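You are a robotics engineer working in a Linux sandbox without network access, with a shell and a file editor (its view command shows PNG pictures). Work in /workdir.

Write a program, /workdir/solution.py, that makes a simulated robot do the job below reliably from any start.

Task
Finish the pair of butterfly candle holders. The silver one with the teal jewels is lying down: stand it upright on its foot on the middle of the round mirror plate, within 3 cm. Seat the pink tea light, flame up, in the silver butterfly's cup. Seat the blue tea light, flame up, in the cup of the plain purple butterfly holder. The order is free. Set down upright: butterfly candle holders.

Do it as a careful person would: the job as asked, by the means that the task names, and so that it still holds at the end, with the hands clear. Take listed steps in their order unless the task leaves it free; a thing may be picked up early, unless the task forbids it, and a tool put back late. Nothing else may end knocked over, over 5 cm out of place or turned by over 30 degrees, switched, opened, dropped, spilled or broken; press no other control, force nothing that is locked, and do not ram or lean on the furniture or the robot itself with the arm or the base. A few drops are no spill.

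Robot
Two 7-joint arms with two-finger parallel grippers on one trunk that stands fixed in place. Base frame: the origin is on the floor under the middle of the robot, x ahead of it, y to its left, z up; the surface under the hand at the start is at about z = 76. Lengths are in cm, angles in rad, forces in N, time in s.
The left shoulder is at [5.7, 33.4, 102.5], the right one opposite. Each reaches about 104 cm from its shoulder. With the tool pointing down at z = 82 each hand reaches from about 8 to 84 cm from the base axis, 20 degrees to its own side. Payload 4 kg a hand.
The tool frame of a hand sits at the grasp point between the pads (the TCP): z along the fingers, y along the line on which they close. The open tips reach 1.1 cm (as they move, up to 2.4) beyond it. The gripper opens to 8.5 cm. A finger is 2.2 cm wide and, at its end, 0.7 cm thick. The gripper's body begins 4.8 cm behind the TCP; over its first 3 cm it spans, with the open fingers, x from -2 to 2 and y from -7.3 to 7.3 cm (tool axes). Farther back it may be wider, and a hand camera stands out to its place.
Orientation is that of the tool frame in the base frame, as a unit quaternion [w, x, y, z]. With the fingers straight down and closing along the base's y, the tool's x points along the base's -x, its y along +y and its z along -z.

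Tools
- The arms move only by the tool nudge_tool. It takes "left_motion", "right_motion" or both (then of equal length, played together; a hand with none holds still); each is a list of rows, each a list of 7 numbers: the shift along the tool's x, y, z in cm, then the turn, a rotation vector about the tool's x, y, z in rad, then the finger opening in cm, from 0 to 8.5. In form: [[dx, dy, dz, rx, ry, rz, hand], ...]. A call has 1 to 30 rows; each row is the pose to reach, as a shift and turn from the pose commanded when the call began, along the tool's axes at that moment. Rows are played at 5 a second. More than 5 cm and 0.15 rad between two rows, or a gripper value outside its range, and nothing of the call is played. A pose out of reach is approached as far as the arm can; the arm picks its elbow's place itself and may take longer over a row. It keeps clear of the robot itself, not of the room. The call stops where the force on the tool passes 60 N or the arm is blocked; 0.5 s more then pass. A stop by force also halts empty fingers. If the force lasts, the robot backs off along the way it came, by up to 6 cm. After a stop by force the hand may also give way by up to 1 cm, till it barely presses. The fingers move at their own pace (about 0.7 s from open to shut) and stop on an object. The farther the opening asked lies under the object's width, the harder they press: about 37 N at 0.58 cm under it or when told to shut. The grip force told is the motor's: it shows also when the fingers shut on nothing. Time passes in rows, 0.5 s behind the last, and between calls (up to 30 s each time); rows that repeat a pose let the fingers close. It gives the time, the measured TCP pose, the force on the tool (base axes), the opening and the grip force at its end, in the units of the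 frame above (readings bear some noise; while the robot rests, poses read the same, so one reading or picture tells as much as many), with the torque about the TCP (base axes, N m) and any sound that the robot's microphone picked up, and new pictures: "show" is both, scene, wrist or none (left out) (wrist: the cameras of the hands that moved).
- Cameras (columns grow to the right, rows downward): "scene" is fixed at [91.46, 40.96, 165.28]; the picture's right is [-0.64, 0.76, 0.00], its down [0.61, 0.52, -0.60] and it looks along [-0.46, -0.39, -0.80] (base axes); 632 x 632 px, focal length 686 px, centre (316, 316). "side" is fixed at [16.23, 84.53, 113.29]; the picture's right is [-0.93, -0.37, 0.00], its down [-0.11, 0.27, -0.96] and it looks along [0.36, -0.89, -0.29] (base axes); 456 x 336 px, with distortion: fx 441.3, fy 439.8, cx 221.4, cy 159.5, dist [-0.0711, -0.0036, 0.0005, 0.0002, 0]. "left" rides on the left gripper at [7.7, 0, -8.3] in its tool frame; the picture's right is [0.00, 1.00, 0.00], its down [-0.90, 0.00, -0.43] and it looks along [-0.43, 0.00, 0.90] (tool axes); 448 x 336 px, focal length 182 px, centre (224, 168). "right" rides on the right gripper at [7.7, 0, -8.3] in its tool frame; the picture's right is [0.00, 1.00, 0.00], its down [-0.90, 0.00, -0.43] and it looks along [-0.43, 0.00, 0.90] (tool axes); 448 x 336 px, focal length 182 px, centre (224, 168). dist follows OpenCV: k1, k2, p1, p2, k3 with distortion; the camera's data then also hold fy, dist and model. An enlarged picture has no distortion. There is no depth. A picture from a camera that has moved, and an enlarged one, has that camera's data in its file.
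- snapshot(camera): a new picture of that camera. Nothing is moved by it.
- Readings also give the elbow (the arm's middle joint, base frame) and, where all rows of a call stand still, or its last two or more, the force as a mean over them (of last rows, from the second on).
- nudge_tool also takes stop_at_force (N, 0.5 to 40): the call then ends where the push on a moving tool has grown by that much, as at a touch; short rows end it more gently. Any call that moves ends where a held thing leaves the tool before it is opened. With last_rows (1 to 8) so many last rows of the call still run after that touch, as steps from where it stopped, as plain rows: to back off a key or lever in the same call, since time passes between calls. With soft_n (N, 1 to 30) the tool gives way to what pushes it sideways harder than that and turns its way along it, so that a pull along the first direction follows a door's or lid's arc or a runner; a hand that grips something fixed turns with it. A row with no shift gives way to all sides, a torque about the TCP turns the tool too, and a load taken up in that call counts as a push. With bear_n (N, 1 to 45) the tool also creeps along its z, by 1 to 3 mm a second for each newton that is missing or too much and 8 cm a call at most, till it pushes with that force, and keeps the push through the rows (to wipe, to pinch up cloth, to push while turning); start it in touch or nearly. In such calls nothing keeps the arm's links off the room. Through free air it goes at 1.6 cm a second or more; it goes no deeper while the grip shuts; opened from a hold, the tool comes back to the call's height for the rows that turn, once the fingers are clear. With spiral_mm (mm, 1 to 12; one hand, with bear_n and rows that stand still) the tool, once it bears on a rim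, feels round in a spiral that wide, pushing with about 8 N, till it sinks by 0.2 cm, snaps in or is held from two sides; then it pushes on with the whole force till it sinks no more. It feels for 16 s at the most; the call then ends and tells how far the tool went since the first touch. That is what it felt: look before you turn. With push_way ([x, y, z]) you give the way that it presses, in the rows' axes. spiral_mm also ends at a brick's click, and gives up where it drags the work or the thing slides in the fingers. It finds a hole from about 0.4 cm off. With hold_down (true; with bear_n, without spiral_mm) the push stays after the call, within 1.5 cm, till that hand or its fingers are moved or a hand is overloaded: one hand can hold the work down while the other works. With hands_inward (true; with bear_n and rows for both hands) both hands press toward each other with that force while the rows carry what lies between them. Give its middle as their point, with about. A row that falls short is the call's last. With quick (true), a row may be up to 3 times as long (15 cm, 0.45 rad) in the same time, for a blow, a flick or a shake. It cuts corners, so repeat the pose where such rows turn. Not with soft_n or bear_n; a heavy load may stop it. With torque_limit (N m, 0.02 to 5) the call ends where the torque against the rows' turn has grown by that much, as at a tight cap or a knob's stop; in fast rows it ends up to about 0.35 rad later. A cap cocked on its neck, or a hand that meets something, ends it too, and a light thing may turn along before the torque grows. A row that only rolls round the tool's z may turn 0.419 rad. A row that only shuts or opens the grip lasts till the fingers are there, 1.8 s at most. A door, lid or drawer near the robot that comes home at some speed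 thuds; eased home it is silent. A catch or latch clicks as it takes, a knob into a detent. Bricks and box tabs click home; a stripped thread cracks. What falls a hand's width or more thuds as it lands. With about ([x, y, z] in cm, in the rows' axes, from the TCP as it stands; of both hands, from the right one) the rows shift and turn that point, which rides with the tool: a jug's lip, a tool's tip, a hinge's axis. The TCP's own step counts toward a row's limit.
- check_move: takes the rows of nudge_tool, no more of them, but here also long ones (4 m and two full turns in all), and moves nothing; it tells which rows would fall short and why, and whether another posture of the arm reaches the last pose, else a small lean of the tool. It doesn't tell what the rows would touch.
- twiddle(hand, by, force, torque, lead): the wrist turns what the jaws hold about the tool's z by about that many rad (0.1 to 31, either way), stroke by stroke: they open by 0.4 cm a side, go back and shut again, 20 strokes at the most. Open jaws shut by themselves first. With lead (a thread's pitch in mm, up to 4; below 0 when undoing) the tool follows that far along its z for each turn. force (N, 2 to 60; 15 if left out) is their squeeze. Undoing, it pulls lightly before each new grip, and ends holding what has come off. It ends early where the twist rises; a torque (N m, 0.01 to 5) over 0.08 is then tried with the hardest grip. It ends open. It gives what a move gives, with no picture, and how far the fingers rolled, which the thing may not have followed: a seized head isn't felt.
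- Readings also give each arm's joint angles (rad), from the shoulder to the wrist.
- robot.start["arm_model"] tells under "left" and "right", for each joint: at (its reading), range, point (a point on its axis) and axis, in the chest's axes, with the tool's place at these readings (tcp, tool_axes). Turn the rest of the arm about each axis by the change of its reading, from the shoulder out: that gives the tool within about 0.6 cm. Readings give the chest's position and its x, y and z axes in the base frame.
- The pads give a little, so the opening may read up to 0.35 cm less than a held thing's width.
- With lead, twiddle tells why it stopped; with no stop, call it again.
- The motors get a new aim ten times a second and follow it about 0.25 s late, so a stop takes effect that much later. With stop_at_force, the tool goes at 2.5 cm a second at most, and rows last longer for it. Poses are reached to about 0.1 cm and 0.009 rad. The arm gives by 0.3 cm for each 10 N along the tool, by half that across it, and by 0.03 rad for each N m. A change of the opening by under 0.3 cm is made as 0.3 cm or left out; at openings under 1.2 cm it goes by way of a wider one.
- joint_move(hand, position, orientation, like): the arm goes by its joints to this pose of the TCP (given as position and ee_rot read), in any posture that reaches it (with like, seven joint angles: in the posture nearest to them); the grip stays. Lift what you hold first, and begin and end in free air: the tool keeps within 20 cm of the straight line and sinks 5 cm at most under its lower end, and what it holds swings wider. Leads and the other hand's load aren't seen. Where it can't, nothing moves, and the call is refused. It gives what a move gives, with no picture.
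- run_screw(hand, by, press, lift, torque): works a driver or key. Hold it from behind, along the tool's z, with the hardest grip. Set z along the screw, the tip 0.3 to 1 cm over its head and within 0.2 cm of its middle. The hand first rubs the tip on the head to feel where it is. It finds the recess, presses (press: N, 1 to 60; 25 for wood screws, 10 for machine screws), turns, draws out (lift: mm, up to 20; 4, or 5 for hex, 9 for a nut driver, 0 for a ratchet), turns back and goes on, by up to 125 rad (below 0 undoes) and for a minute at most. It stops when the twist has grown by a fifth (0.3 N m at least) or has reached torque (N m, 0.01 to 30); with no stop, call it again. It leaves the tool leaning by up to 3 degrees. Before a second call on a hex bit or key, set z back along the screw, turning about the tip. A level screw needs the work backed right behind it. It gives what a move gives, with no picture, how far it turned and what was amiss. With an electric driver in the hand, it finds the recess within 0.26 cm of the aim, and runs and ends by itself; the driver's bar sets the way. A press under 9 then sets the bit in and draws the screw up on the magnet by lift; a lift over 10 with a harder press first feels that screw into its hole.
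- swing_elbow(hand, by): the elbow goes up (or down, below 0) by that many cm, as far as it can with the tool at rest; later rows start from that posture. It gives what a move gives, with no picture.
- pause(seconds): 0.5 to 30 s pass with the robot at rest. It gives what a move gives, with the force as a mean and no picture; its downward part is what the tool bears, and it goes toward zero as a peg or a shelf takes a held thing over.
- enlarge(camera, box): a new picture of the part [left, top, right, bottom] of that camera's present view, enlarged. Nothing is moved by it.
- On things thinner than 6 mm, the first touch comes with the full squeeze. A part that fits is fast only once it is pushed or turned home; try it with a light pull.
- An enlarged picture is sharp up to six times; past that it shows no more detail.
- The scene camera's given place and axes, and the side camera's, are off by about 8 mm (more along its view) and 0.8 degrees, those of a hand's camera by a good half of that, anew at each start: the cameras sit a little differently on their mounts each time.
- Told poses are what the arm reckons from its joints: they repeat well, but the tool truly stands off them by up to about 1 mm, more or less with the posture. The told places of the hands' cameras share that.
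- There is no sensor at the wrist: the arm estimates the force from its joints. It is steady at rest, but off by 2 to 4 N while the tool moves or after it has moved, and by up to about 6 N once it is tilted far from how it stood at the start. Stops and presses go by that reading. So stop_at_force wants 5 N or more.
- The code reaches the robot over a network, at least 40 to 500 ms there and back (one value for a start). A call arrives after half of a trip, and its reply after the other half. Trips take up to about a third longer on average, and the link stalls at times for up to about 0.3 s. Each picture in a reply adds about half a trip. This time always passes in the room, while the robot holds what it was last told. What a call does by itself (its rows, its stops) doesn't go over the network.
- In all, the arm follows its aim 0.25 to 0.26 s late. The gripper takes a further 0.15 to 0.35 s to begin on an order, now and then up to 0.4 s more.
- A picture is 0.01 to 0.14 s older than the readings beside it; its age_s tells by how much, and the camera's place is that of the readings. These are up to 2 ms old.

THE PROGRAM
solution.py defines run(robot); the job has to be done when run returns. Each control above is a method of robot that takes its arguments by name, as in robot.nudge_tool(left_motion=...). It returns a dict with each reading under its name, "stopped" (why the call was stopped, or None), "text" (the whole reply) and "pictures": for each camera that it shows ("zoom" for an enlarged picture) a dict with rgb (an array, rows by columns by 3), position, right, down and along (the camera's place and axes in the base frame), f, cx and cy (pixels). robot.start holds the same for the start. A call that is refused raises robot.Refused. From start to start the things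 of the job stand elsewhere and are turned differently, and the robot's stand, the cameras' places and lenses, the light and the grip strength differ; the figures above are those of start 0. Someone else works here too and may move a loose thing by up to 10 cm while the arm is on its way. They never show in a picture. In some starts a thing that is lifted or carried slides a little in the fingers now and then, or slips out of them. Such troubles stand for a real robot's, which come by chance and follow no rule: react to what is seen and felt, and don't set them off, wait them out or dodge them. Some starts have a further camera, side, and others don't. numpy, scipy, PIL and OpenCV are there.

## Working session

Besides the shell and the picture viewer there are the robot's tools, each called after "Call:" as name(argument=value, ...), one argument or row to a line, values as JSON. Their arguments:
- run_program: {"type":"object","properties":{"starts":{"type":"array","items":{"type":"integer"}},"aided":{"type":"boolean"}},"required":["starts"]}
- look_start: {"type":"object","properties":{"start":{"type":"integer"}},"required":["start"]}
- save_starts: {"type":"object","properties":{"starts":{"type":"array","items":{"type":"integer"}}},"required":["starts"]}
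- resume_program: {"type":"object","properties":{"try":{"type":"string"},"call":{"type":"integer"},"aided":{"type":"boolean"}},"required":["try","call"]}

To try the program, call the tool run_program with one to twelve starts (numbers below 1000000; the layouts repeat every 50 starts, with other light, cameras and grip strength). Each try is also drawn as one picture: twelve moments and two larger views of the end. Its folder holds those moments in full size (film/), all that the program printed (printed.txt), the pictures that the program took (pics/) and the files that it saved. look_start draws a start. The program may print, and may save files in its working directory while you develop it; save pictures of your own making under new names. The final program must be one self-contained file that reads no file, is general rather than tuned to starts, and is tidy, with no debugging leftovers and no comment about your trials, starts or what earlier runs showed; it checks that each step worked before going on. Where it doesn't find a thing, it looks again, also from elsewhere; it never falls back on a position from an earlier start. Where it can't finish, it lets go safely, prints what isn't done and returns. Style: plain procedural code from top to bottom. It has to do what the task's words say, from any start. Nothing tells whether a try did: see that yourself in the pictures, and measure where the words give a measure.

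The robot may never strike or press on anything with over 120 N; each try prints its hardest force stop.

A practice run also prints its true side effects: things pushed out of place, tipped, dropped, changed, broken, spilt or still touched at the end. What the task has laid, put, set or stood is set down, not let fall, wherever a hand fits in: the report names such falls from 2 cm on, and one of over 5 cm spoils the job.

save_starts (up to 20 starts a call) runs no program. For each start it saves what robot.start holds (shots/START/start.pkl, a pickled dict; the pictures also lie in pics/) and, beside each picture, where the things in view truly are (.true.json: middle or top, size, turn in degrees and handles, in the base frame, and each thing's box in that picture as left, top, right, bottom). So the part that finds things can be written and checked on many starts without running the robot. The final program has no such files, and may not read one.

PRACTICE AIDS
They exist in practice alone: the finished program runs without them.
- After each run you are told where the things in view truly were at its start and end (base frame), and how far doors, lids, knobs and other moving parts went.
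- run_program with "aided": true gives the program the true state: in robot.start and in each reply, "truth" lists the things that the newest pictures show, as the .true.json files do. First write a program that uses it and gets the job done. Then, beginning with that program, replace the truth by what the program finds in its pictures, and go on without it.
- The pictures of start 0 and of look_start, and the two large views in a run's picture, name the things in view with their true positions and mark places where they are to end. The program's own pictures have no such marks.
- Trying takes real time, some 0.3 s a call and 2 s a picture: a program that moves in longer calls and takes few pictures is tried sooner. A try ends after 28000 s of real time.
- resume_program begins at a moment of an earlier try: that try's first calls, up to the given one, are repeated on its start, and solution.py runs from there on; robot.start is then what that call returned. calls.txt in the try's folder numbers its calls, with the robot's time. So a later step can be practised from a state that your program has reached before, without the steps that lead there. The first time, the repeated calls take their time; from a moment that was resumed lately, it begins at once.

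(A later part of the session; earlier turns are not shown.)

View /workdir/dev/b.png

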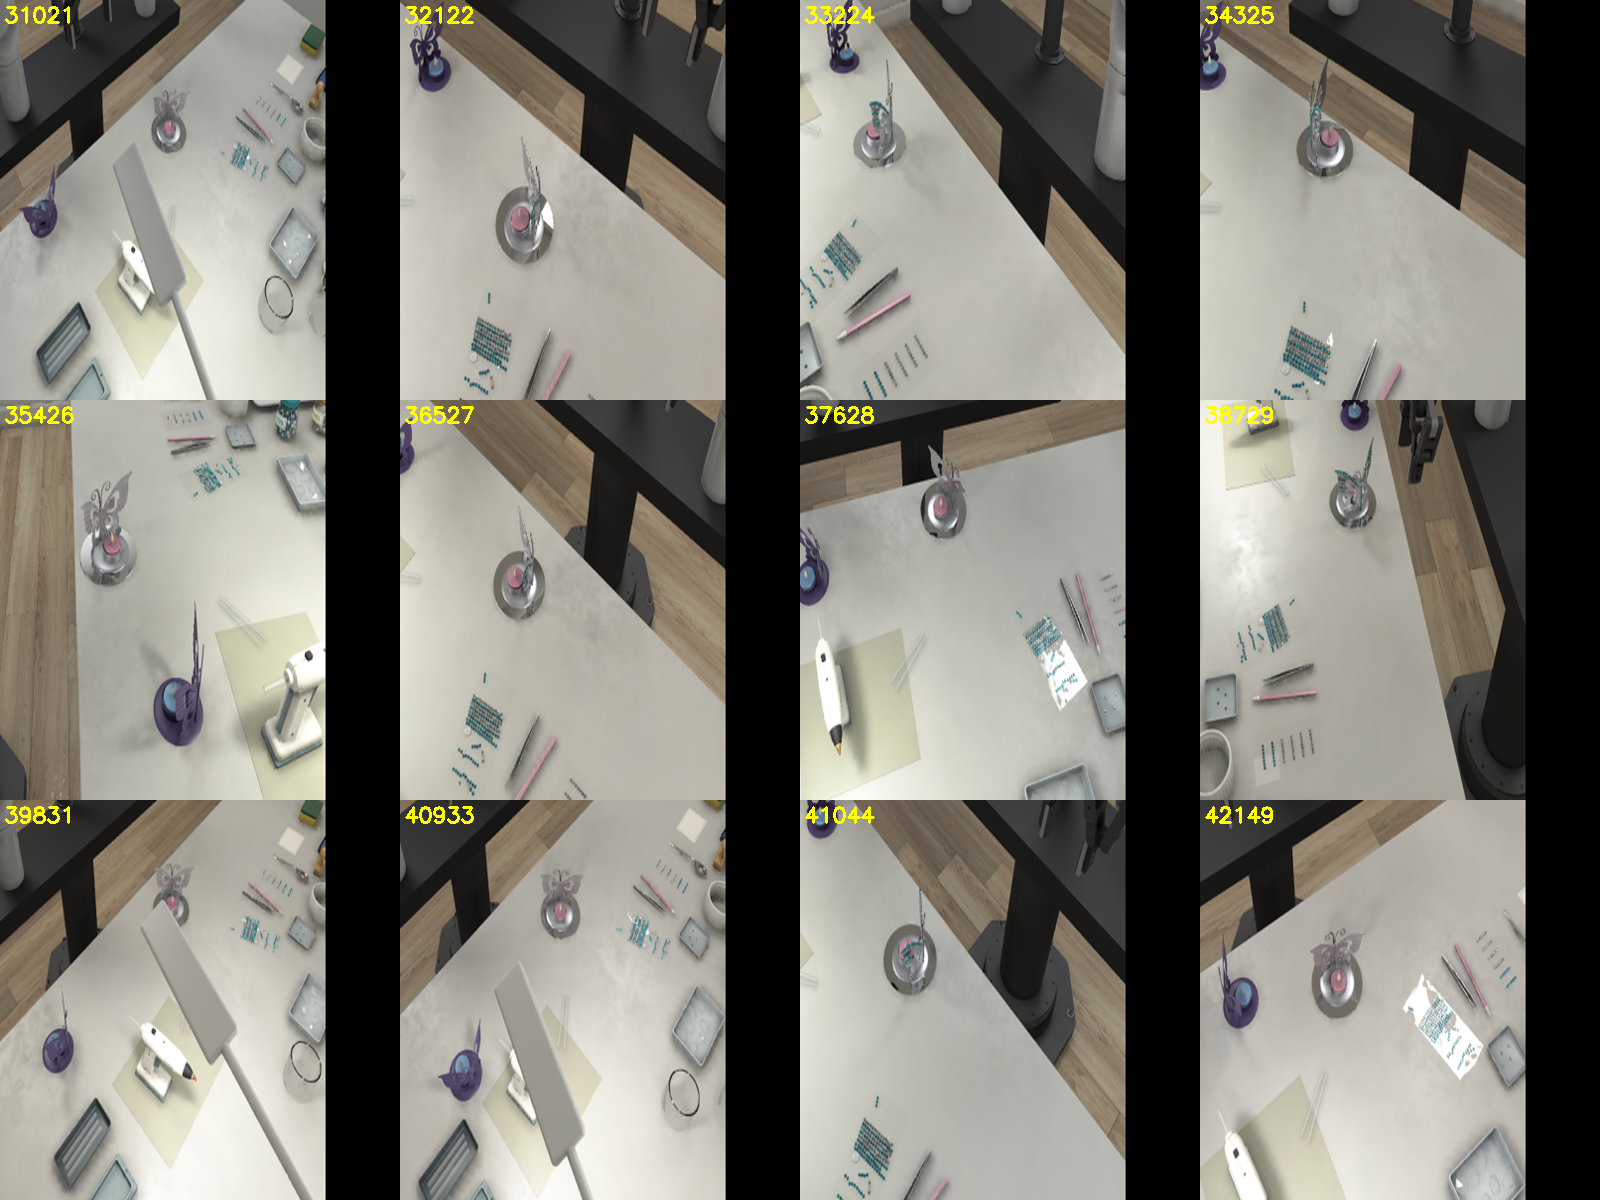

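Call:
run_program(
  starts=[51032,52135,53236,54337,55439,56540,57641,58742,59843,60946,61048,62150],
)

```text
start 51032: the program ran to its end; ended at 257 s after 151 calls; force stops 0; side effects: none; picture: runs/038_start51032/film.png
truly, at the start (base frame, cm): jewelled butterfly candle holder middle [77.9, 5.3, 77.8], turned 154.0 degrees; mirror candle plate top [47.9, -5.0, 76.3], turned -152.0 degrees; pink battery tea light middle [62.3, 29.1, 77.8], turned -86.0 degrees; tea light cup top [80.1, 9.7, 79.0], turned 154.0 degrees; blue battery tea light middle [56.4, 21.1, 77.8], turned -176.0 degrees; plain holder cup top [57.9, -26.0, 76.4], turned 45.0 degrees; tweezers leg middle [72.0, 23.3, 76.4], turned to -0.0 degrees (shut 0.0, open 4.0); tweezers middle [72.7, 22.9, 76.5], turned 7.0 degrees; wax gem picker middle [74.0, 26.5, 76.3], turned -4.0 degrees; seven-stone rhinestone strip middle [73.0, 34.4, 76.1], turned -86.0 degrees; mirror candle plate middle [47.9, -5.0, 76.1], turned -152.0 degrees; spare rhinestone sheet middle [74.0, 34.5, 76.0], turned -86.0 degrees; seven-stone rhinestone strip middle [75.0, 34.6, 76.1], turned -86.0 degrees; large rhinestone sheet middle [76.5, 15.0, 76.0], turned -73.0 degrees; seven-stone rhinestone strip middle [77.0, 34.7, 76.1], turned -86.0 degrees; plain butterfly candle holder middle [58.4, -26.6, 81.4], turned 37.0 degrees
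truly, at the end (base frame, cm): jewelled butterfly candle holder middle [47.8, -5.1, 81.7], turned -135.0 degrees; mirror candle plate top [47.9, -5.0, 76.3], turned -152.0 degrees; pink battery tea light middle [48.4, -5.8, 78.5], turned -70.0 degrees; tea light cup top [48.4, -5.7, 76.7], turned -135.0 degrees; blue battery tea light middle [58.0, -26.0, 78.2], turned 132.0 degrees; plain holder cup top [57.9, -26.0, 76.4], turned 45.0 degrees; lamp arm middle [87.9, -41.1, 117.2], turned to 0.0 degrees (shut -60.0, open 60.0); glue gun switch middle [73.9, -33.6, 89.3], slid to 0.0 (shut 0.0, open 0.7); hot glue stick middle [71.9, -34.0, 87.3], turned 10.0 degrees; plain butterfly candle holder middle [58.4, -26.6, 81.4], turned 37.0 degrees
truly, parts that move: tweezers leg turns from 0 (shut) to 4 (open) degrees: -0 at the start, -0 to -0 on the way, -0 at the end; glue gun switch slides from 0 (shut) to 7 (open) mm: 0 at the start, 0 to 0 on the way, 0 at the end; lamp arm turns from -60 (shut) to 60 (open) degrees: 0 at the start, 0 to 0 on the way, 0 at the end; glue gun trigger slides from 0 (shut) to 8 (open) mm: -0 at the start, -0 to -0 on the way, -0 at the end
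Done: the silver holder stands on the mirror and both tea lights are seated.

start 52135: the program ran to its end; ended at 278 s after 149 calls; force stops 0; side effects: none; picture: runs/038_start52135/film.png
truly, at the start (base frame, cm): jewelled butterfly candle holder middle [77.9, 0.3, 77.8], turned 154.0 degrees; mirror candle plate top [53.0, -15.6, 76.3], turned 176.0 degrees; pink battery tea light middle [49.0, -0.1, 77.8], turned -51.0 degrees; tea light cup top [80.1, 4.7, 79.0], turned 154.0 degrees; blue battery tea light middle [63.7, -1.1, 77.8], turned -16.0 degrees; plain holder cup top [56.0, -41.1, 76.4], turned 154.0 degrees; tweezers leg middle [72.0, 18.3, 76.4], turned to -0.0 degrees (shut 0.0, open 4.0); tweezers middle [72.7, 17.9, 76.5], turned 7.0 degrees; three-stone rhinestone strip middle [72.2, 11.2, 76.1], turned 121.0 degrees; seven-stone rhinestone strip middle [69.0, 29.1, 76.1], turned -86.0 degrees; three-stone rhinestone strip middle [72.6, 11.6, 76.1], turned 105.0 degrees; three-stone rhinestone strip middle [72.5, 9.8, 76.1], turned 112.0 degrees; three-stone rhinestone strip middle [73.1, 11.8, 76.1], turned 108.0 degrees; three-stone rhinestone strip middle [70.5, 5.2, 76.1], turned -144.0 degrees; wax gem picker middle [74.0, 21.5, 76.3], turned -4.0 degrees; three-stone rhinestone strip middle [73.1, 10.1, 76.1], turned 109.0 degrees
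truly, at the end (base frame, cm): jewelled butterfly candle holder middle [53.0, -15.7, 81.7], turned -135.0 degrees; mirror candle plate top [53.0, -15.6, 76.3], turned 176.0 degrees; pink battery tea light middle [53.7, -16.3, 78.5], turned -57.0 degrees; tea light cup top [53.6, -16.3, 76.7], turned -135.0 degrees; blue battery tea light middle [56.1, -41.0, 78.2], turned -23.0 degrees; plain holder cup top [56.1, -41.1, 76.4], turned 154.0 degrees; lamp arm middle [87.9, -46.1, 117.2], turned to 0.0 degrees (shut -60.0, open 60.0); glue gun switch middle [73.9, -38.6, 89.3], slid to 0.0 (shut 0.0, open 0.7); hot glue stick middle [71.9, -39.0, 87.3], turned 10.0 degrees
truly, parts that move: tweezers leg turns from 0 (shut) to 4 (open) degrees: -0 at the start, -0 to -0 on the way, -0 at the end; glue gun switch slides from 0 (shut) to 7 (open) mm: 0 at the start, 0 to 0 on the way, 0 at the end; glue gun trigger slides from 0 (shut) to 8 (open) mm: -0 at the start, -0 to -0 on the way, -0 at the end; lamp arm turns from -60 (shut) to 60 (open) degrees: 0 at the start, 0 to 0 on the way, 0 at the end
Done: the silver holder stands on the mirror and both tea lights are seated.

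start 53236: the program ran to its end; ended at 232 s after 148 calls; force stops 0; side effects: none; picture: runs/038_start53236/film.png
truly, at the start (base frame, cm): jewelled butterfly candle holder middle [77.9, 5.3, 77.8], turned 154.0 degrees; mirror candle plate top [51.8, -2.7, 76.3], turned -63.0 degrees; pink battery tea light middle [44.3, 9.8, 77.8], turned -13.0 degrees; tea light cup top [80.1, 9.7, 79.0], turned 154.0 degrees; blue battery tea light middle [64.1, 6.1, 77.8], turned -79.0 degrees; plain holder cup top [55.7, -35.5, 76.4], turned -73.0 degrees; mirror candle plate middle [51.8, -2.7, 76.1], turned -63.0 degrees; three-stone rhinestone strip middle [70.5, 10.2, 76.1], turned -144.0 degrees; three-stone rhinestone strip middle [72.2, 16.2, 76.1], turned 121.0 degrees; tweezers middle [72.7, 22.9, 76.5], turned 7.0 degrees; three-stone rhinestone strip middle [72.5, 14.8, 76.1], turned 112.0 degrees; three-stone rhinestone strip middle [72.6, 16.6, 76.1], turned 105.0 degrees; tweezers leg middle [72.0, 23.3, 76.4], turned to -0.0 degrees (shut 0.0, open 4.0); three-stone rhinestone strip middle [73.1, 15.1, 76.1], turned 109.0 degrees; three-stone rhinestone strip middle [73.1, 16.8, 76.1], turned 108.0 degrees; four-stone rhinestone strip middle [73.1, 13.0, 76.1], turned 106.0 degrees
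truly, at the end (base frame, cm): jewelled butterfly candle holder middle [52.1, -3.0, 81.7], turned 15.0 degrees; mirror candle plate top [51.8, -2.7, 76.3], turned -63.0 degrees; pink battery tea light middle [52.0, -2.3, 78.5], turned 4.0 degrees; tea light cup top [51.9, -2.2, 76.7], turned 15.0 degrees; blue battery tea light middle [55.6, -35.5, 78.2], turned -7.0 degrees; plain holder cup top [55.7, -35.5, 76.4], turned -73.0 degrees; lamp arm middle [87.9, -41.1, 117.2], turned to 0.0 degrees (shut -60.0, open 60.0); glue gun switch middle [73.9, -33.6, 89.3], slid to 0.0 (shut 0.0, open 0.7); hot glue stick middle [71.9, -34.0, 87.3], turned 10.0 degrees; plain butterfly candle holder middle [54.9, -35.6, 81.4], turned -81.0 degrees
truly, parts that move: tweezers leg turns from 0 (shut) to 4 (open) degrees: -0 at the start, -0 to -0 on the way, -0 at the end; glue gun switch slides from 0 (shut) to 7 (open) mm: 0 at the start, 0 to 0 on the way, 0 at the end; glue gun trigger slides from 0 (shut) to 8 (open) mm: -0 at the start, -0 to -0 on the way, -0 at the end; lamp arm turns from -60 (shut) to 60 (open) degrees: 0 at the start, 0 to 0 on the way, 0 at the end
Done: the silver holder stands on the mirror and both tea lights are seated.

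start 54337: the program ran to its end; ended at 298 s after 152 calls; force stops 0; side effects: none; picture: runs/038_start54337/film.png
truly, at the start (base frame, cm): jewelled butterfly candle holder middle [77.9, 0.3, 77.8], turned 154.0 degrees; mirror candle plate top [53.4, -13.7, 76.3], turned -84.0 degrees; pink battery tea light middle [54.2, 26.5, 77.8], turned 16.0 degrees; tea light cup top [80.1, 4.7, 79.0], turned 154.0 degrees; blue battery tea light middle [49.5, -0.9, 77.8], turned 71.0 degrees; plain holder cup top [50.0, -52.6, 76.4], turned 59.0 degrees; hot glue stick middle [71.9, -39.0, 87.3], turned 10.0 degrees; plain butterfly candle holder middle [50.6, -53.1, 81.4], turned 51.0 degrees; glue gun trigger middle [75.8, -38.3, 83.8], slid to -0.0 (shut 0.0, open 0.8); cordless glue gun middle [77.7, -37.9, 82.5], turned 10.0 degrees; mirror candle plate middle [53.4, -13.7, 76.1], turned -84.0 degrees; hot glue stick middle [71.7, -22.3, 76.5], turned 123.0 degrees; hot glue stick middle [72.7, -21.6, 76.5], turned 128.0 degrees; silicone glue mat middle [76.7, -34.4, 76.1], turned -88.0 degrees; hot glue stick middle [68.7, -58.0, 76.5], turned -90.0 degrees; glue stick tray middle [70.0, -58.0, 76.9], turned -90.0 degrees
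truly, at the end (base frame, cm): jewelled butterfly candle holder middle [53.3, -13.5, 81.7], turned -135.0 degrees; mirror candle plate top [53.4, -13.7, 76.3], turned -84.0 degrees; pink battery tea light middle [54.0, -14.1, 78.5], turned 96.0 degrees; tea light cup top [53.9, -14.1, 76.7], turned -135.0 degrees; blue battery tea light middle [49.9, -52.6, 78.2], turned 63.0 degrees; plain holder cup top [50.0, -52.6, 76.4], turned 59.0 degrees; lamp arm middle [87.9, -46.1, 117.2], turned to 0.0 degrees (shut -60.0, open 60.0); hot glue stick middle [71.9, -39.0, 87.3], turned 10.0 degrees
truly, parts that move: glue gun trigger slides from 0 (shut) to 8 (open) mm: -0 at the start, -0 to -0 on the way, -0 at the end; lamp arm turns from -60 (shut) to 60 (open) degrees: 0 at the start, 0 to 0 on the way, 0 at the end; tweezers leg turns from 0 (shut) to 4 (open) degrees: -0 at the start, -0 to -0 on the way, -0 at the end
Done: the silver holder stands on the mirror and both tea lights are seated.

start 55439: the program ran to its end; ended at 297 s after 172 calls; force stops 0; side effects: none; picture: runs/038_start55439/film.png
truly, at the start (base frame, cm): jewelled butterfly candle holder middle [72.9, 0.3, 77.8], turned 154.0 degrees; mirror candle plate top [45.3, -3.5, 76.3], turned 178.0 degrees; pink battery tea light middle [47.1, -13.8, 77.8], turned 31.0 degrees; tea light cup top [75.1, 4.7, 79.0], turned 154.0 degrees; blue battery tea light middle [38.9, 16.6, 77.8], turned -122.0 degrees; plain holder cup top [48.4, -32.9, 76.4], turned 81.0 degrees; plain butterfly candle holder middle [49.2, -33.1, 81.4], turned 73.0 degrees; glue gun switch middle [68.9, -38.6, 89.3], slid to 0.0 (shut 0.0, open 0.7); hot glue stick middle [66.9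, -39.0, 87.3], turned 10.0 degrees; hot glue stick middle [66.7, -22.3, 76.5], turned 123.0 degrees; glue gun trigger middle [70.8, -38.3, 83.8], slid to -0.0 (shut 0.0, open 0.8); hot glue stick middle [67.7, -21.6, 76.5], turned 128.0 degrees; cordless glue gun middle [72.6, -38.0, 82.5], turned 10.0 degrees; mirror candle plate middle [45.3, -3.5, 76.1], turned 178.0 degrees; silicone glue mat middle [71.7, -34.4, 76.1], turned -88.0 degrees; tweezers leg middle [67.0, 18.3, 76.4], turned to -0.0 degrees (shut 0.0, open 4.0)
truly, at the end (base frame, cm): jewelled butterfly candle holder middle [45.5, -3.7, 81.7], turned -150.0 degrees; mirror candle plate top [45.3, -3.5, 76.3], turned 178.0 degrees; pink battery tea light middle [46.0, -4.3, 78.5], turned 30.0 degrees; tea light cup top [45.9, -4.4, 76.7], turned -150.0 degrees; blue battery tea light middle [48.5, -32.9, 78.2], turned -117.0 degrees; plain holder cup top [48.4, -32.9, 76.4], turned 81.0 degrees; lamp arm middle [82.9, -46.1, 117.2], turned to 0.0 degrees (shut -60.0, open 60.0); glue gun switch middle [68.9, -38.6, 89.3], slid to 0.0 (shut 0.0, open 0.7); hot glue stick middle [66.9, -39.0, 87.3], turned 10.0 degrees; plain butterfly candle holder middle [49.2, -33.1, 81.4], turned 73.0 degrees
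truly, parts that move: glue gun switch slides from 0 (shut) to 7 (open) mm: 0 at the start, 0 to 0 on the way, 0 at the end; glue gun trigger slides from 0 (shut) to 8 (open) mm: -0 at the start, -0 to -0 on the way, -0 at the end; tweezers leg turns from 0 (shut) to 4 (open) degrees: -0 at the start, -0 to -0 on the way, -0 at the end; lamp arm turns from -60 (shut) to 60 (open) degrees: 0 at the start, 0 to 0 on the way, 0 at the end
Setback: the blue tea light is not where it was
Done: the silver holder stands on the mirror and both tea lights are seated.

start 56540: the program ran to its end; ended at 368 s after 218 calls; force stops 0; side effects: none; picture: runs/038_start56540/film.png
truly, at the start (base frame, cm): jewelled butterfly candle holder middle [72.9, 5.3, 77.8], turned 154.0 degrees; mirror candle plate top [44.2, -5.5, 76.3], turned 151.0 degrees; pink battery tea light middle [41.5, 10.6, 77.8], turned -66.0 degrees; tea light cup top [75.1, 9.7, 79.0], turned 154.0 degrees; blue battery tea light middle [52.5, 21.8, 77.8], turned -24.0 degrees; plain holder cup top [47.4, -47.6, 76.4], turned -14.0 degrees; mirror candle plate middle [44.2, -5.5, 76.1], turned 151.0 degrees; hot glue stick middle [66.9, -34.0, 87.3], turned 10.0 degrees; glue gun switch middle [68.9, -33.6, 89.3], slid to 0.0 (shut 0.0, open 0.7); hot glue stick middle [66.7, -17.3, 76.5], turned 123.0 degrees; glue gun trigger middle [70.8, -33.3, 83.8], slid to -0.0 (shut 0.0, open 0.8); cordless glue gun middle [72.7, -32.9, 82.5], turned 10.0 degrees; three-stone rhinestone strip middle [65.5, 10.2, 76.1], turned -144.0 degrees; hot glue stick middle [67.7, -16.6, 76.5], turned 128.0 degrees; tweezers middle [67.7, 22.9, 76.5], turned 7.0 degrees; three-stone rhinestone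 strip middle [67.2, 16.2, 76.1], turned 121.0 degrees
truly, at the end (base frame, cm): jewelled butterfly candle holder middle [44.4, -5.6, 81.7], turned -150.0 degrees; mirror candle plate top [44.2, -5.5, 76.3], turned 151.0 degrees; pink battery tea light middle [44.8, -6.4, 78.5], turned -68.0 degrees; tea light cup top [44.8, -6.3, 76.7], turned -150.0 degrees; blue battery tea light middle [47.4, -47.5, 78.2], turned -146.0 degrees; plain holder cup top [47.4, -47.6, 76.4], turned -14.0 degrees; lamp arm middle [82.9, -41.1, 117.2], turned to 0.0 degrees (shut -60.0, open 60.0); glue gun switch middle [68.9, -33.6, 89.3], slid to 0.0 (shut 0.0, open 0.7); hot glue stick middle [66.9, -34.0, 87.3], turned 10.0 degrees; glue gun trigger middle [70.8, -33.3, 83.8], slid to -0.0 (shut 0.0, open 0.8); cordless glue gun middle [72.7, -32.9, 82.5], turned 10.0 degrees
truly, parts that move: glue gun switch slides from 0 (shut) to 7 (open) mm: 0 at the start, 0 to 0 on the way, 0 at the end; glue gun trigger slides from 0 (shut) to 8 (open) mm: -0 at the start, -0 to -0 on the way, -0 at the end; lamp arm turns from -60 (shut) to 60 (open) degrees: 0 at the start, 0 to 0 on the way, 0 at the end; tweezers leg turns from 0 (shut) to 4 (open) degrees: -0 at the start, -0 to -0 on the way, -0 at the end
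Setback: the right arm stopped: stopped in row 6 (right hand): the held thing left the tool; the commanded pose is now the measured one
Setback: the right arm stopped: stopped in row 22 (right hand): the held thing left the tool; the commanded pose is now the measured one
Done: the silver holder stands on the mirror and both tea lights are seated.

start 57641: the program ran to its end; ended at 277 s after 151 calls; force stops 0; side effects: none; picture: runs/038_start57641/film.png
truly, at the start (base frame, cm): jewelled butterfly candle holder middle [72.9, 5.3, 77.8], turned 154.0 degrees; mirror candle plate top [47.8, -4.1, 76.3], turned 107.0 degrees; pink battery tea light middle [54.8, 8.0, 77.8], turned 146.0 degrees; tea light cup top [75.1, 9.7, 79.0], turned 154.0 degrees; blue battery tea light middle [37.4, 32.1, 77.8], turned -53.0 degrees; plain holder cup top [47.0, -30.2, 76.4], turned -34.0 degrees; tweezers leg middle [67.0, 23.4, 76.4], turned to -0.0 degrees (shut 0.0, open 4.0); tweezers middle [67.7, 22.9, 76.5], turned 7.0 degrees; seven-stone rhinestone strip middle [64.0, 34.2, 76.1], turned -86.0 degrees; mirror candle plate middle [47.8, -4.1, 76.1], turned 107.0 degrees; wax gem picker middle [69.0, 26.5, 76.3], turned -4.0 degrees; seven-stone rhinestone strip middle [66.0, 34.3, 76.1], turned -86.0 degrees; plain butterfly candle holder middle [46.5, -30.8, 81.4], turned -42.0 degrees; three-stone rhinestone strip middle [67.2, 16.2, 76.1], turned 121.0 degrees; three-stone rhinestone strip middle [67.6, 16.6, 76.1], turned 105.0 degrees; three-stone rhinestone strip middle [68.1, 16.8, 76.1], turned 108.0 degrees
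truly, at the end (base frame, cm): jewelled butterfly candle holder middle [47.9, -4.3, 81.7], turned -150.0 degrees; mirror candle plate top [47.8, -4.1, 76.3], turned 107.0 degrees; pink battery tea light middle [48.2, -5.0, 78.5], turned 146.0 degrees; tea light cup top [48.3, -5.0, 76.7], turned -150.0 degrees; blue battery tea light middle [47.1, -30.2, 78.2], turned 59.0 degrees; plain holder cup top [47.0, -30.2, 76.4], turned -34.0 degrees; lamp arm middle [82.9, -41.1, 117.2], turned to 0.0 degrees (shut -60.0, open 60.0); glue gun switch middle [68.9, -33.6, 89.3], slid to 0.0 (shut 0.0, open 0.7); hot glue stick middle [66.9, -34.0, 87.3], turned 10.0 degrees; glue gun trigger middle [70.8, -33.3, 83.8], slid to -0.0 (shut 0.0, open 0.8); cordless glue gun middle [72.7, -32.9, 82.5], turned 10.0 degrees; plain butterfly candle holder middle [46.5, -30.8, 81.4], turned -42.0 degrees
truly, parts that move: tweezers leg turns from 0 (shut) to 4 (open) degrees: -0 at the start, -0 to -0 on the way, -0 at the end; glue gun switch slides from 0 (shut) to 7 (open) mm: 0 at the start, 0 to 0 on the way, 0 at the end; glue gun trigger slides from 0 (shut) to 8 (open) mm: -0 at the start, -0 to -0 on the way, -0 at the end; lamp arm turns from -60 (shut) to 60 (open) degrees: 0 at the start, 0 to 0 on the way, 0 at the end
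Done: the silver holder stands on the mirror and both tea lights are seated.

start 58742: the program ran to its end; ended at 321 s after 192 calls; force stops 0; side effects: none; picture: runs/038_start58742/film.png
truly, at the start (base frame, cm): jewelled butterfly candle holder middle [77.9, 0.3, 77.8], turned 154.0 degrees; mirror candle plate top [48.9, -5.3, 76.3], turned 26.0 degrees; pink battery tea light middle [57.2, 7.3, 77.8], turned -15.0 degrees; tea light cup top [80.1, 4.7, 79.0], turned 154.0 degrees; blue battery tea light middle [57.8, 25.8, 77.8], turned 128.0 degrees; plain holder cup top [51.2, -29.2, 76.4], turned -58.0 degrees; seven-stone rhinestone strip middle [69.0, 29.1, 76.1], turned -86.0 degrees; tweezers leg middle [72.0, 18.3, 76.4], turned to -0.0 degrees (shut 0.0, open 4.0); plain butterfly candle holder middle [50.5, -29.5, 81.4], turned -66.0 degrees; tweezers middle [72.7, 17.9, 76.5], turned 7.0 degrees; seven-stone rhinestone strip middle [71.0, 29.3, 76.1], turned -86.0 degrees; wax gem picker middle [74.0, 21.5, 76.3], turned -4.0 degrees; seven-stone rhinestone strip middle [73.0, 29.4, 76.1], turned -86.0 degrees; mirror candle plate middle [48.9, -5.3, 76.1], turned 26.0 degrees; four-stone rhinestone strip middle [73.1, 8.0, 76.1], turned 106.0 degrees; spare rhinestone sheet middle [74.0, 29.5, 76.0], turned -86.0 degrees
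truly, at the end (base frame, cm): jewelled butterfly candle holder middle [49.1, -5.4, 81.7], turned -120.0 degrees; mirror candle plate top [48.9, -5.3, 76.3], turned 26.0 degrees; pink battery tea light middle [49.9, -5.8, 78.5], turned -18.0 degrees; tea light cup top [49.8, -5.8, 76.7], turned -120.0 degrees; blue battery tea light middle [51.2, -29.2, 78.2], turned -90.0 degrees; plain holder cup top [51.2, -29.2, 76.4], turned -58.0 degrees; lamp arm middle [87.9, -46.1, 117.2], turned to 0.0 degrees (shut -60.0, open 60.0); hot glue stick middle [71.9, -39.0, 87.3], turned 10.0 degrees; plain butterfly candle holder middle [50.5, -29.5, 81.4], turned -66.0 degrees
truly, parts that move: tweezers leg turns from 0 (shut) to 4 (open) degrees: -0 at the start, -0 to -0 on the way, -0 at the end; lamp arm turns from -60 (shut) to 60 (open) degrees: 0 at the start, 0 to 0 on the way, 0 at the end; glue gun trigger slides from 0 (shut) to 8 (open) mm: -0 at the start, -0 to -0 on the way, -0 at the end
Setback: the right arm stopped: stopped in row 9 (right hand): the held thing left the tool; the commanded pose is now the measured one
Done: the silver holder stands on the mirror and both tea lights are seated.

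start 59843: the program ran to its end; ended at 399 s after 188 calls; force stops 0; side effects: none; picture: runs/038_start59843/film.png
truly, at the start (base frame, cm): jewelled butterfly candle holder middle [72.9, 5.3, 77.8], turned 154.0 degrees; mirror candle plate top [54.1, -10.1, 76.3], turned -98.0 degrees; pink battery tea light middle [54.6, 11.5, 77.8], turned 152.0 degrees; tea light cup top [75.1, 9.7, 79.0], turned 154.0 degrees; blue battery tea light middle [38.0, 20.7, 77.8], turned 0.0 degrees; plain holder cup top [44.3, -36.0, 76.4], turned 141.0 degrees; mirror candle plate middle [54.1, -10.1, 76.1], turned -98.0 degrees; tweezers middle [67.7, 22.9, 76.5], turned 7.0 degrees; tweezers leg middle [67.0, 23.3, 76.4], turned to -0.0 degrees (shut 0.0, open 4.0); wax gem picker middle [69.0, 26.5, 76.3], turned -4.0 degrees; large rhinestone sheet middle [71.5, 15.0, 76.0], turned -73.0 degrees; plain butterfly candle holder middle [44.9, -35.4, 81.4], turned 133.0 degrees; hot glue stick middle [66.9, -34.0, 87.3], turned 10.0 degrees; spare rhinestone sheet middle [69.0, 34.5, 76.0], turned -86.0 degrees; hot glue stick middle [66.7, -17.3, 76.5], turned 123.0 degrees; hot glue stick middle [67.7, -16.6, 76.5], turned 128.0 degrees
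truly, at the end (base frame, cm): jewelled butterfly candle holder middle [53.9, -10.3, 81.7], turned -135.0 degrees; mirror candle plate top [54.1, -10.1, 76.3], turned -98.0 degrees; pink battery tea light middle [54.5, -10.9, 78.5], turned 147.0 degrees; tea light cup top [54.5, -10.8, 76.7], turned -135.0 degrees; blue battery tea light middle [44.4, -35.9, 78.2], turned -13.0 degrees; plain holder cup top [44.3, -36.0, 76.4], turned 141.0 degrees; lamp arm middle [82.9, -41.1, 117.2], turned to 0.0 degrees (shut -60.0, open 60.0); hot glue stick middle [66.9, -34.0, 87.3], turned 10.0 degrees; glue gun trigger middle [70.8, -33.3, 83.8], slid to -0.0 (shut 0.0, open 0.8); cordless glue gun middle [72.6, -33.0, 82.5], turned 10.0 degrees
truly, parts that move: tweezers leg turns from 0 (shut) to 4 (open) degrees: -0 at the start, -0 to -0 on the way, -0 at the end; lamp arm turns from -60 (shut) to 60 (open) degrees: 0 at the start, 0 to 0 on the way, 0 at the end; glue gun trigger slides from 0 (shut) to 8 (open) mm: -0 at the start, -0 to -0 on the way, -0 at the end
Setback: the blue tea light is not where it was
Done: the silver holder stands on the mirror and both tea lights are seated.

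start 60946: the program ran to its end; ended at 347 s after 192 calls; force stops 0; side effects: none; picture: runs/038_start60946/film.png
truly, at the start (base frame, cm): jewelled butterfly candle holder middle [82.9, 0.3, 77.8], turned 154.0 degrees; mirror candle plate top [52.6, -2.3, 76.3], turned 2.0 degrees; pink battery tea light middle [49.8, 12.5, 77.8], turned -130.0 degrees; tea light cup top [85.1, 4.7, 79.0], turned 154.0 degrees; blue battery tea light middle [55.2, 37.8, 77.8], turned -122.0 degrees; plain holder cup top [54.3, -26.6, 76.4], turned -80.0 degrees; plain butterfly candle holder middle [53.5, -26.6, 81.4], turned -88.0 degrees; mirror candle plate middle [52.6, -2.3, 76.1], turned 2.0 degrees; hot glue stick middle [76.7, -22.3, 76.5], turned 123.0 degrees; hot glue stick middle [77.7, -21.6, 76.5], turned 128.0 degrees; three-stone rhinestone strip middle [75.5, 5.2, 76.1], turned -144.0 degrees; hot glue stick middle [76.9, -39.0, 87.3], turned 10.0 degrees; four-stone rhinestone strip middle [78.7, 6.0, 76.1], turned 106.0 degrees; four-stone rhinestone strip middle [79.2, 6.3, 76.1], turned 104.0 degrees; four-stone rhinestone strip middle [78.1, 8.0, 76.1], turned 106.0 degrees; four-stone rhinestone strip middle [79.7, 6.4, 76.1], turned 103.0 degrees
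truly, at the end (base frame, cm): jewelled butterfly candle holder middle [52.7, -2.0, 81.7], turned -134.0 degrees; mirror candle plate top [52.6, -2.3, 76.3], turned 2.0 degrees; pink battery tea light middle [53.1, -2.7, 78.5], turned -146.0 degrees; tea light cup top [53.2, -2.6, 76.7], turned -134.0 degrees; blue battery tea light middle [54.2, -26.6, 78.2], turned -58.0 degrees; plain holder cup top [54.3, -26.6, 76.4], turned -80.0 degrees; plain butterfly candle holder middle [53.5, -26.6, 81.4], turned -88.0 degrees; hot glue stick middle [76.9, -39.0, 87.3], turned 10.0 degrees
truly, parts that move: glue gun trigger slides from 0 (shut) to 8 (open) mm: -0 at the start, -0 to -0 on the way, -0 at the end; lamp arm turns from -60 (shut) to 60 (open) degrees: 0 at the start, 0 to 0 on the way, 0 at the end; tweezers leg turns from 0 (shut) to 4 (open) degrees: -0 at the start, -0 to -0 on the way, -0 at the end
Done: the silver holder stands on the mirror and both tea lights are seated.

start 61048: the program ran to its end; ended at 366 s after 194 calls; force stops 0; side effects: none; picture: runs/038_start61048/film.png
truly, at the start (base frame, cm): jewelled butterfly candle holder middle [72.9, 5.3, 77.8], turned 154.0 degrees; mirror candle plate top [44.4, -3.1, 76.3], turned -13.0 degrees; pink battery tea light middle [39.5, 33.8, 77.8], turned 35.0 degrees; tea light cup top [75.1, 9.7, 79.0], turned 154.0 degrees; blue battery tea light middle [57.4, 31.3, 77.8], turned 94.0 degrees; plain holder cup top [56.4, -28.5, 76.4], turned -89.0 degrees; glue gun switch middle [68.9, -33.6, 89.3], slid to 0.0 (shut 0.0, open 0.7); hot glue stick middle [66.9, -34.0, 87.3], turned 10.0 degrees; plain butterfly candle holder middle [55.6, -28.4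, 81.4], turned -97.0 degrees; hot glue stick middle [66.7, -17.3, 76.5], turned 123.0 degrees; glue gun trigger middle [70.8, -33.3, 83.8], slid to -0.0 (shut 0.0, open 0.8); hot glue stick middle [67.7, -16.6, 76.5], turned 128.0 degrees; mirror candle plate middle [44.4, -3.1, 76.1], turned -13.0 degrees; cordless glue gun middle [72.7, -32.9, 82.5], turned 10.0 degrees; seven-stone rhinestone strip middle [64.0, 34.2, 76.1], turned -86.0 degrees; seven-stone rhinestone strip middle [66.0, 34.3, 76.1], turned -86.0 degrees
truly, at the end (base frame, cm): jewelled butterfly candle holder middle [44.6, -3.0, 81.7], turned -135.0 degrees; mirror candle plate top [44.4, -3.1, 76.3], turned -13.0 degrees; pink battery tea light middle [45.1, -3.7, 78.5], turned 51.0 degrees; tea light cup top [45.1, -3.6, 76.7], turned -135.0 degrees; blue battery tea light middle [56.4, -28.5, 78.2], turned 87.0 degrees; plain holder cup top [56.4, -28.5, 76.4], turned -89.0 degrees; lamp arm middle [82.9, -41.1, 117.2], turned to 0.0 degrees (shut -60.0, open 60.0); glue gun switch middle [68.9, -33.6, 89.3], slid to 0.0 (shut 0.0, open 0.7); hot glue stick middle [66.9, -34.0, 87.3], turned 10.0 degrees; glue gun trigger middle [70.8, -33.3, 83.8], slid to -0.0 (shut 0.0, open 0.8); plain butterfly candle holder middle [55.6, -28.4, 81.4], turned -97.0 degrees; cordless glue gun middle [72.7, -32.9, 82.5], turned 10.0 degrees
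truly, parts that move: glue gun switch slides from 0 (shut) to 7 (open) mm: 0 at the start, 0 to 0 on the way, 0 at the end; glue gun trigger slides from 0 (shut) to 8 (open) mm: -0 at the start, -0 to -0 on the way, -0 at the end; lamp arm turns from -60 (shut) to 60 (open) degrees: 0 at the start, 0 to 0 on the way, 0 at the end; tweezers leg turns from 0 (shut) to 4 (open) degrees: -0 at the start, -0 to -0 on the way, -0 at the end
Done: the silver holder stands on the mirror and both tea lights are seated.

start 62150: the program ran to its end; ended at 347 s after 172 calls; force stops 0; side effects: none; picture: runs/038_start62150/film.png
truly, at the start (base frame, cm): jewelled butterfly candle holder middle [77.9, 10.3, 77.8], turned 154.0 degrees; mirror candle plate top [54.2, -11.4, 76.3], turned 101.0 degrees; pink battery tea light middle [42.7, -3.3, 77.8], turned 115.0 degrees; tea light cup top [80.1, 14.7, 79.0], turned 154.0 degrees; blue battery tea light middle [47.4, 38.6, 77.8], turned -178.0 degrees; plain holder cup top [50.6, -26.5, 76.4], turned 0.0 degrees; mirror candle plate middle [54.2, -11.4, 76.1], turned 101.0 degrees; plain butterfly candle holder middle [50.5, -27.3, 81.4], turned -8.0 degrees; tweezers leg middle [72.0, 28.3, 76.4], turned to -0.0 degrees (shut 0.0, open 4.0); tweezers middle [72.7, 27.9, 76.5], turned 7.0 degrees; three-stone rhinestone strip middle [72.2, 21.2, 76.1], turned 121.0 degrees; three-stone rhinestone strip middle [70.5, 15.2, 76.1], turned -144.0 degrees; three-stone rhinestone strip middle [72.6, 21.6, 76.1], turned 105.0 degrees; seven-stone rhinestone strip middle [69.0, 39.1, 76.1], turned -86.0 degrees; three-stone rhinestone strip middle [72.5, 19.8, 76.1], turned 112.0 degrees; three-stone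 rhinestone strip middle [73.1, 21.8, 76.1], turned 108.0 degrees
truly, at the end (base frame, cm): jewelled butterfly candle holder middle [54.2, -11.3, 81.7], turned -165.0 degrees; mirror candle plate top [54.2, -11.4, 76.3], turned 101.0 degrees; pink battery tea light middle [54.4, -12.0, 78.5], turned 138.0 degrees; tea light cup top [54.4, -12.0, 76.7], turned -165.0 degrees; blue battery tea light middle [50.6, -26.5, 78.2], turned -176.0 degrees; plain holder cup top [50.6, -26.5, 76.4], turned 0.0 degrees; lamp arm middle [87.9, -36.1, 117.2], turned to 0.0 degrees (shut -60.0, open 60.0); glue gun switch middle [73.9, -28.6, 89.3], slid to 0.0 (shut 0.0, open 0.7); hot glue stick middle [71.9, -29.0, 87.3], turned 10.0 degrees; plain butterfly candle holder middle [50.5, -27.3, 81.4], turned -8.0 degrees
truly, parts that move: tweezers leg turns from 0 (shut) to 4 (open) degrees: -0 at the start, -0 to -0 on the way, -0 at the end; glue gun switch slides from 0 (shut) to 7 (open) mm: 0 at the start, 0 to 0 on the way, 0 at the end; glue gun trigger slides from 0 (shut) to 8 (open) mm: -0 at the start, -0 to -0 on the way, -0 at the end; lamp arm turns from -60 (shut) to 60 (open) degrees: 0 at the start, 0 to 0 on the way, 0 at the end
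Setback: the blue tea light is not where it was
Done: the silver holder stands on the mirror and both tea lights are seated.
```

View /workdir/runs/038_start56540/film.png

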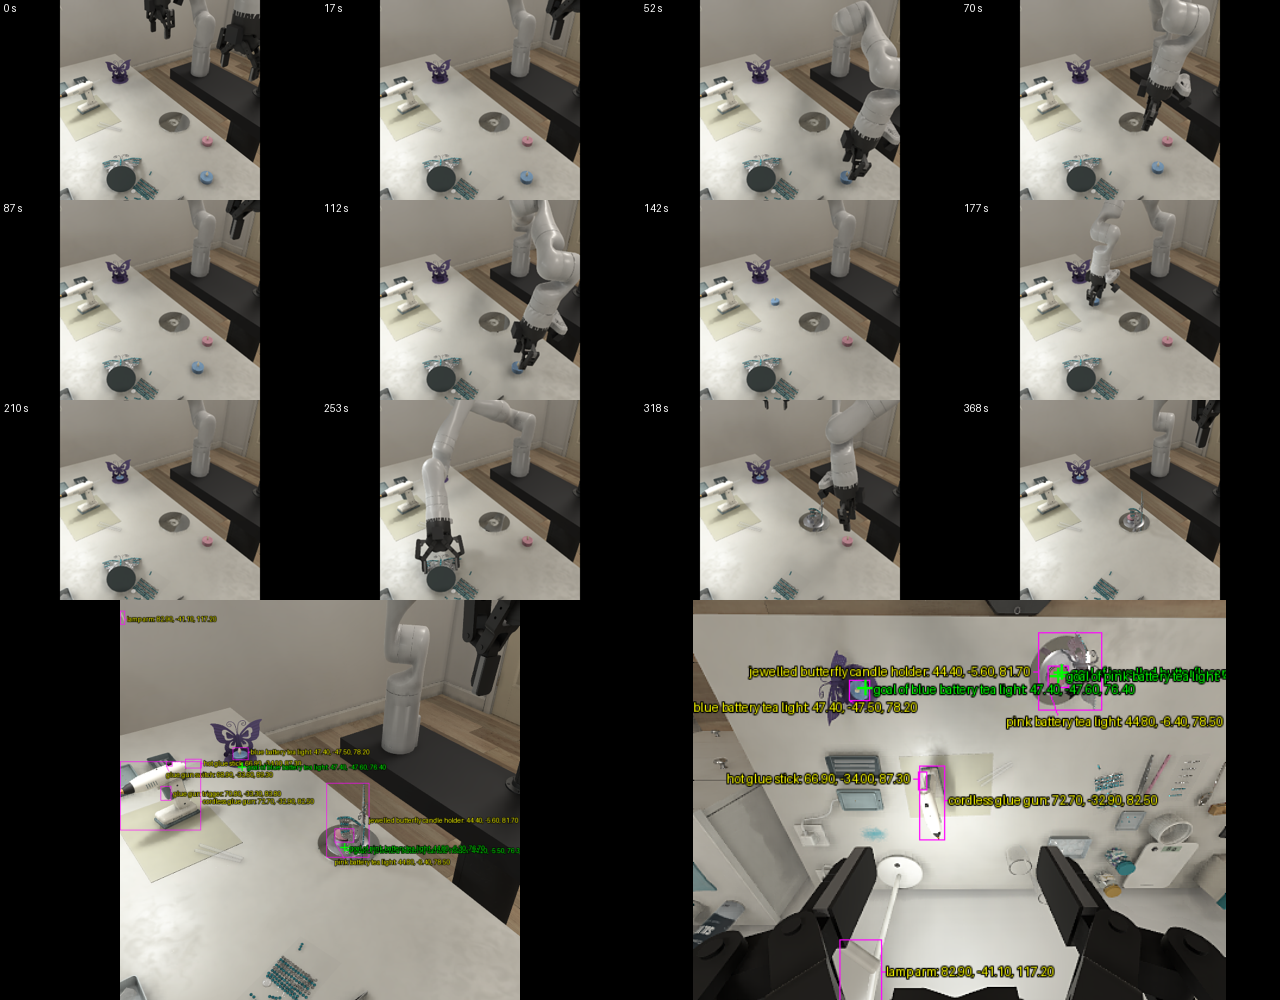

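```bash
cd /workdir/runs; head -5 038_start56540/calls.txt; grep -n -i -E "left the tool|stopped" 038_start56540/calls.txt 038_start58742/calls.txt | cut -c1-220; ls 038_start56540/pics | grep png | tr '\n' ' '; echo; ls 038_start58742/pics | grep png | tr '\n' ' '; cmp ../solution.py ../dev/safe_v4.py && echo same
```

```text
1 2.5 s joint_move
2 4.3 s joint_move
3 5.6 s joint_move
4 7.5 s joint_move
5 8.6 s pause
000_left.png 000_right.png 000_scene.png 000_side.png 007_left.png 008_right.png 009_zoom.png 010_zoom.png 011_zoom.png 013_zoom.png 015_zoom.png 016_zoom.png 027_zoom.png 031_zoom.png 034_zoom.png 053_left.png 054_right.png 055_zoom.png 056_zoom.png 057_zoom.png 058_zoom.png 059_zoom.png 060_zoom.png 061_zoom.png 063_zoom.png 064_zoom.png 074_zoom.png 078_zoom.png 081_zoom.png 097_left.png 098_right.png 099_zoom.png 100_zoom.png 101_zoom.png 102_zoom.png 103_zoom.png 104_zoom.png 105_zoom.png 116_zoom.png 119_zoom.png 123_zoom.png 131_zoom.png 135_zoom.png 140_zoom.png 144_zoom.png 151_left.png 152_right.png 153_zoom.png 154_zoom.png 155_zoom.png 156_zoom.png 157_zoom.png 167_zoom.png 170_zoom.png 174_zoom.png 181_zoom.png 188_zoom.png 196_left.png 197_right.png 198_zoom.png 199_zoom.png 200_zoom.png 201_zoom.png 202_zoom.png 214_zoom.png 217_zoom.png 220_zoom.png 228_zoom.png 232_zoom.png 236_zoom.png 240_zoom.png 247_left.png 248_right.png 249_zoom.png 250_zoom.png 251_zoom.png 252_zoom.png 253_zoom.png 
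000_left.png 000_right.png 000_scene.png 000_side.png 007_left.png 008_right.png 009_zoom.png 010_zoom.png 012_zoom.png 013_zoom.png 015_zoom.png 032_zoom.png 036_zoom.png 039_zoom.png 061_left.png 062_right.png 063_zoom.png 064_zoom.png 065_zoom.png 066_zoom.png 067_zoom.png 068_zoom.png 069_zoom.png 071_zoom.png 072_zoom.png 082_zoom.png 086_zoom.png 089_zoom.png 099_zoom.png 104_zoom.png 108_zoom.png 113_zoom.png 121_left.png 122_right.png 123_zoom.png 124_zoom.png 125_zoom.png 126_zoom.png 128_zoom.png 137_zoom.png 141_zoom.png 144_zoom.png 153_zoom.png 160_zoom.png 168_left.png 169_right.png 170_zoom.png 171_zoom.png 172_zoom.png 173_zoom.png 174_zoom.png 185_zoom.png 188_zoom.png 191_zoom.png 200_zoom.png 204_zoom.png 209_zoom.png 213_zoom.png 221_left.png 222_right.png 223_zoom.png 224_zoom.png 225_zoom.png 226_zoom.png 227_zoom.png same
```

```bash
cd /workdir/dev; python3 - <<'E'
import glob,cv2,numpy as np
rows=[]
for s in (58742,34325,36527,38729,42149,55439,59843,62150):
    d=glob.glob(f'/workdir/runs/03[78]_start{s}')[0]
    fs=sorted(glob.glob(d+'/pics/*_left.png'))[1:7]
    ims=[cv2.resize(cv2.imread(f)[20:230,60:388],(300,192)) for f in fs]
    while len(ims)<6: ims.append(0*ims[0])
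    cv2.putText(ims[0],str(s),(4,22),0,0.7,(0,255,255),2); rows.append(np.hstack(ims))
cv2.imwrite('b.png',np.vstack(rows))
E
```

```text
(no output)
```

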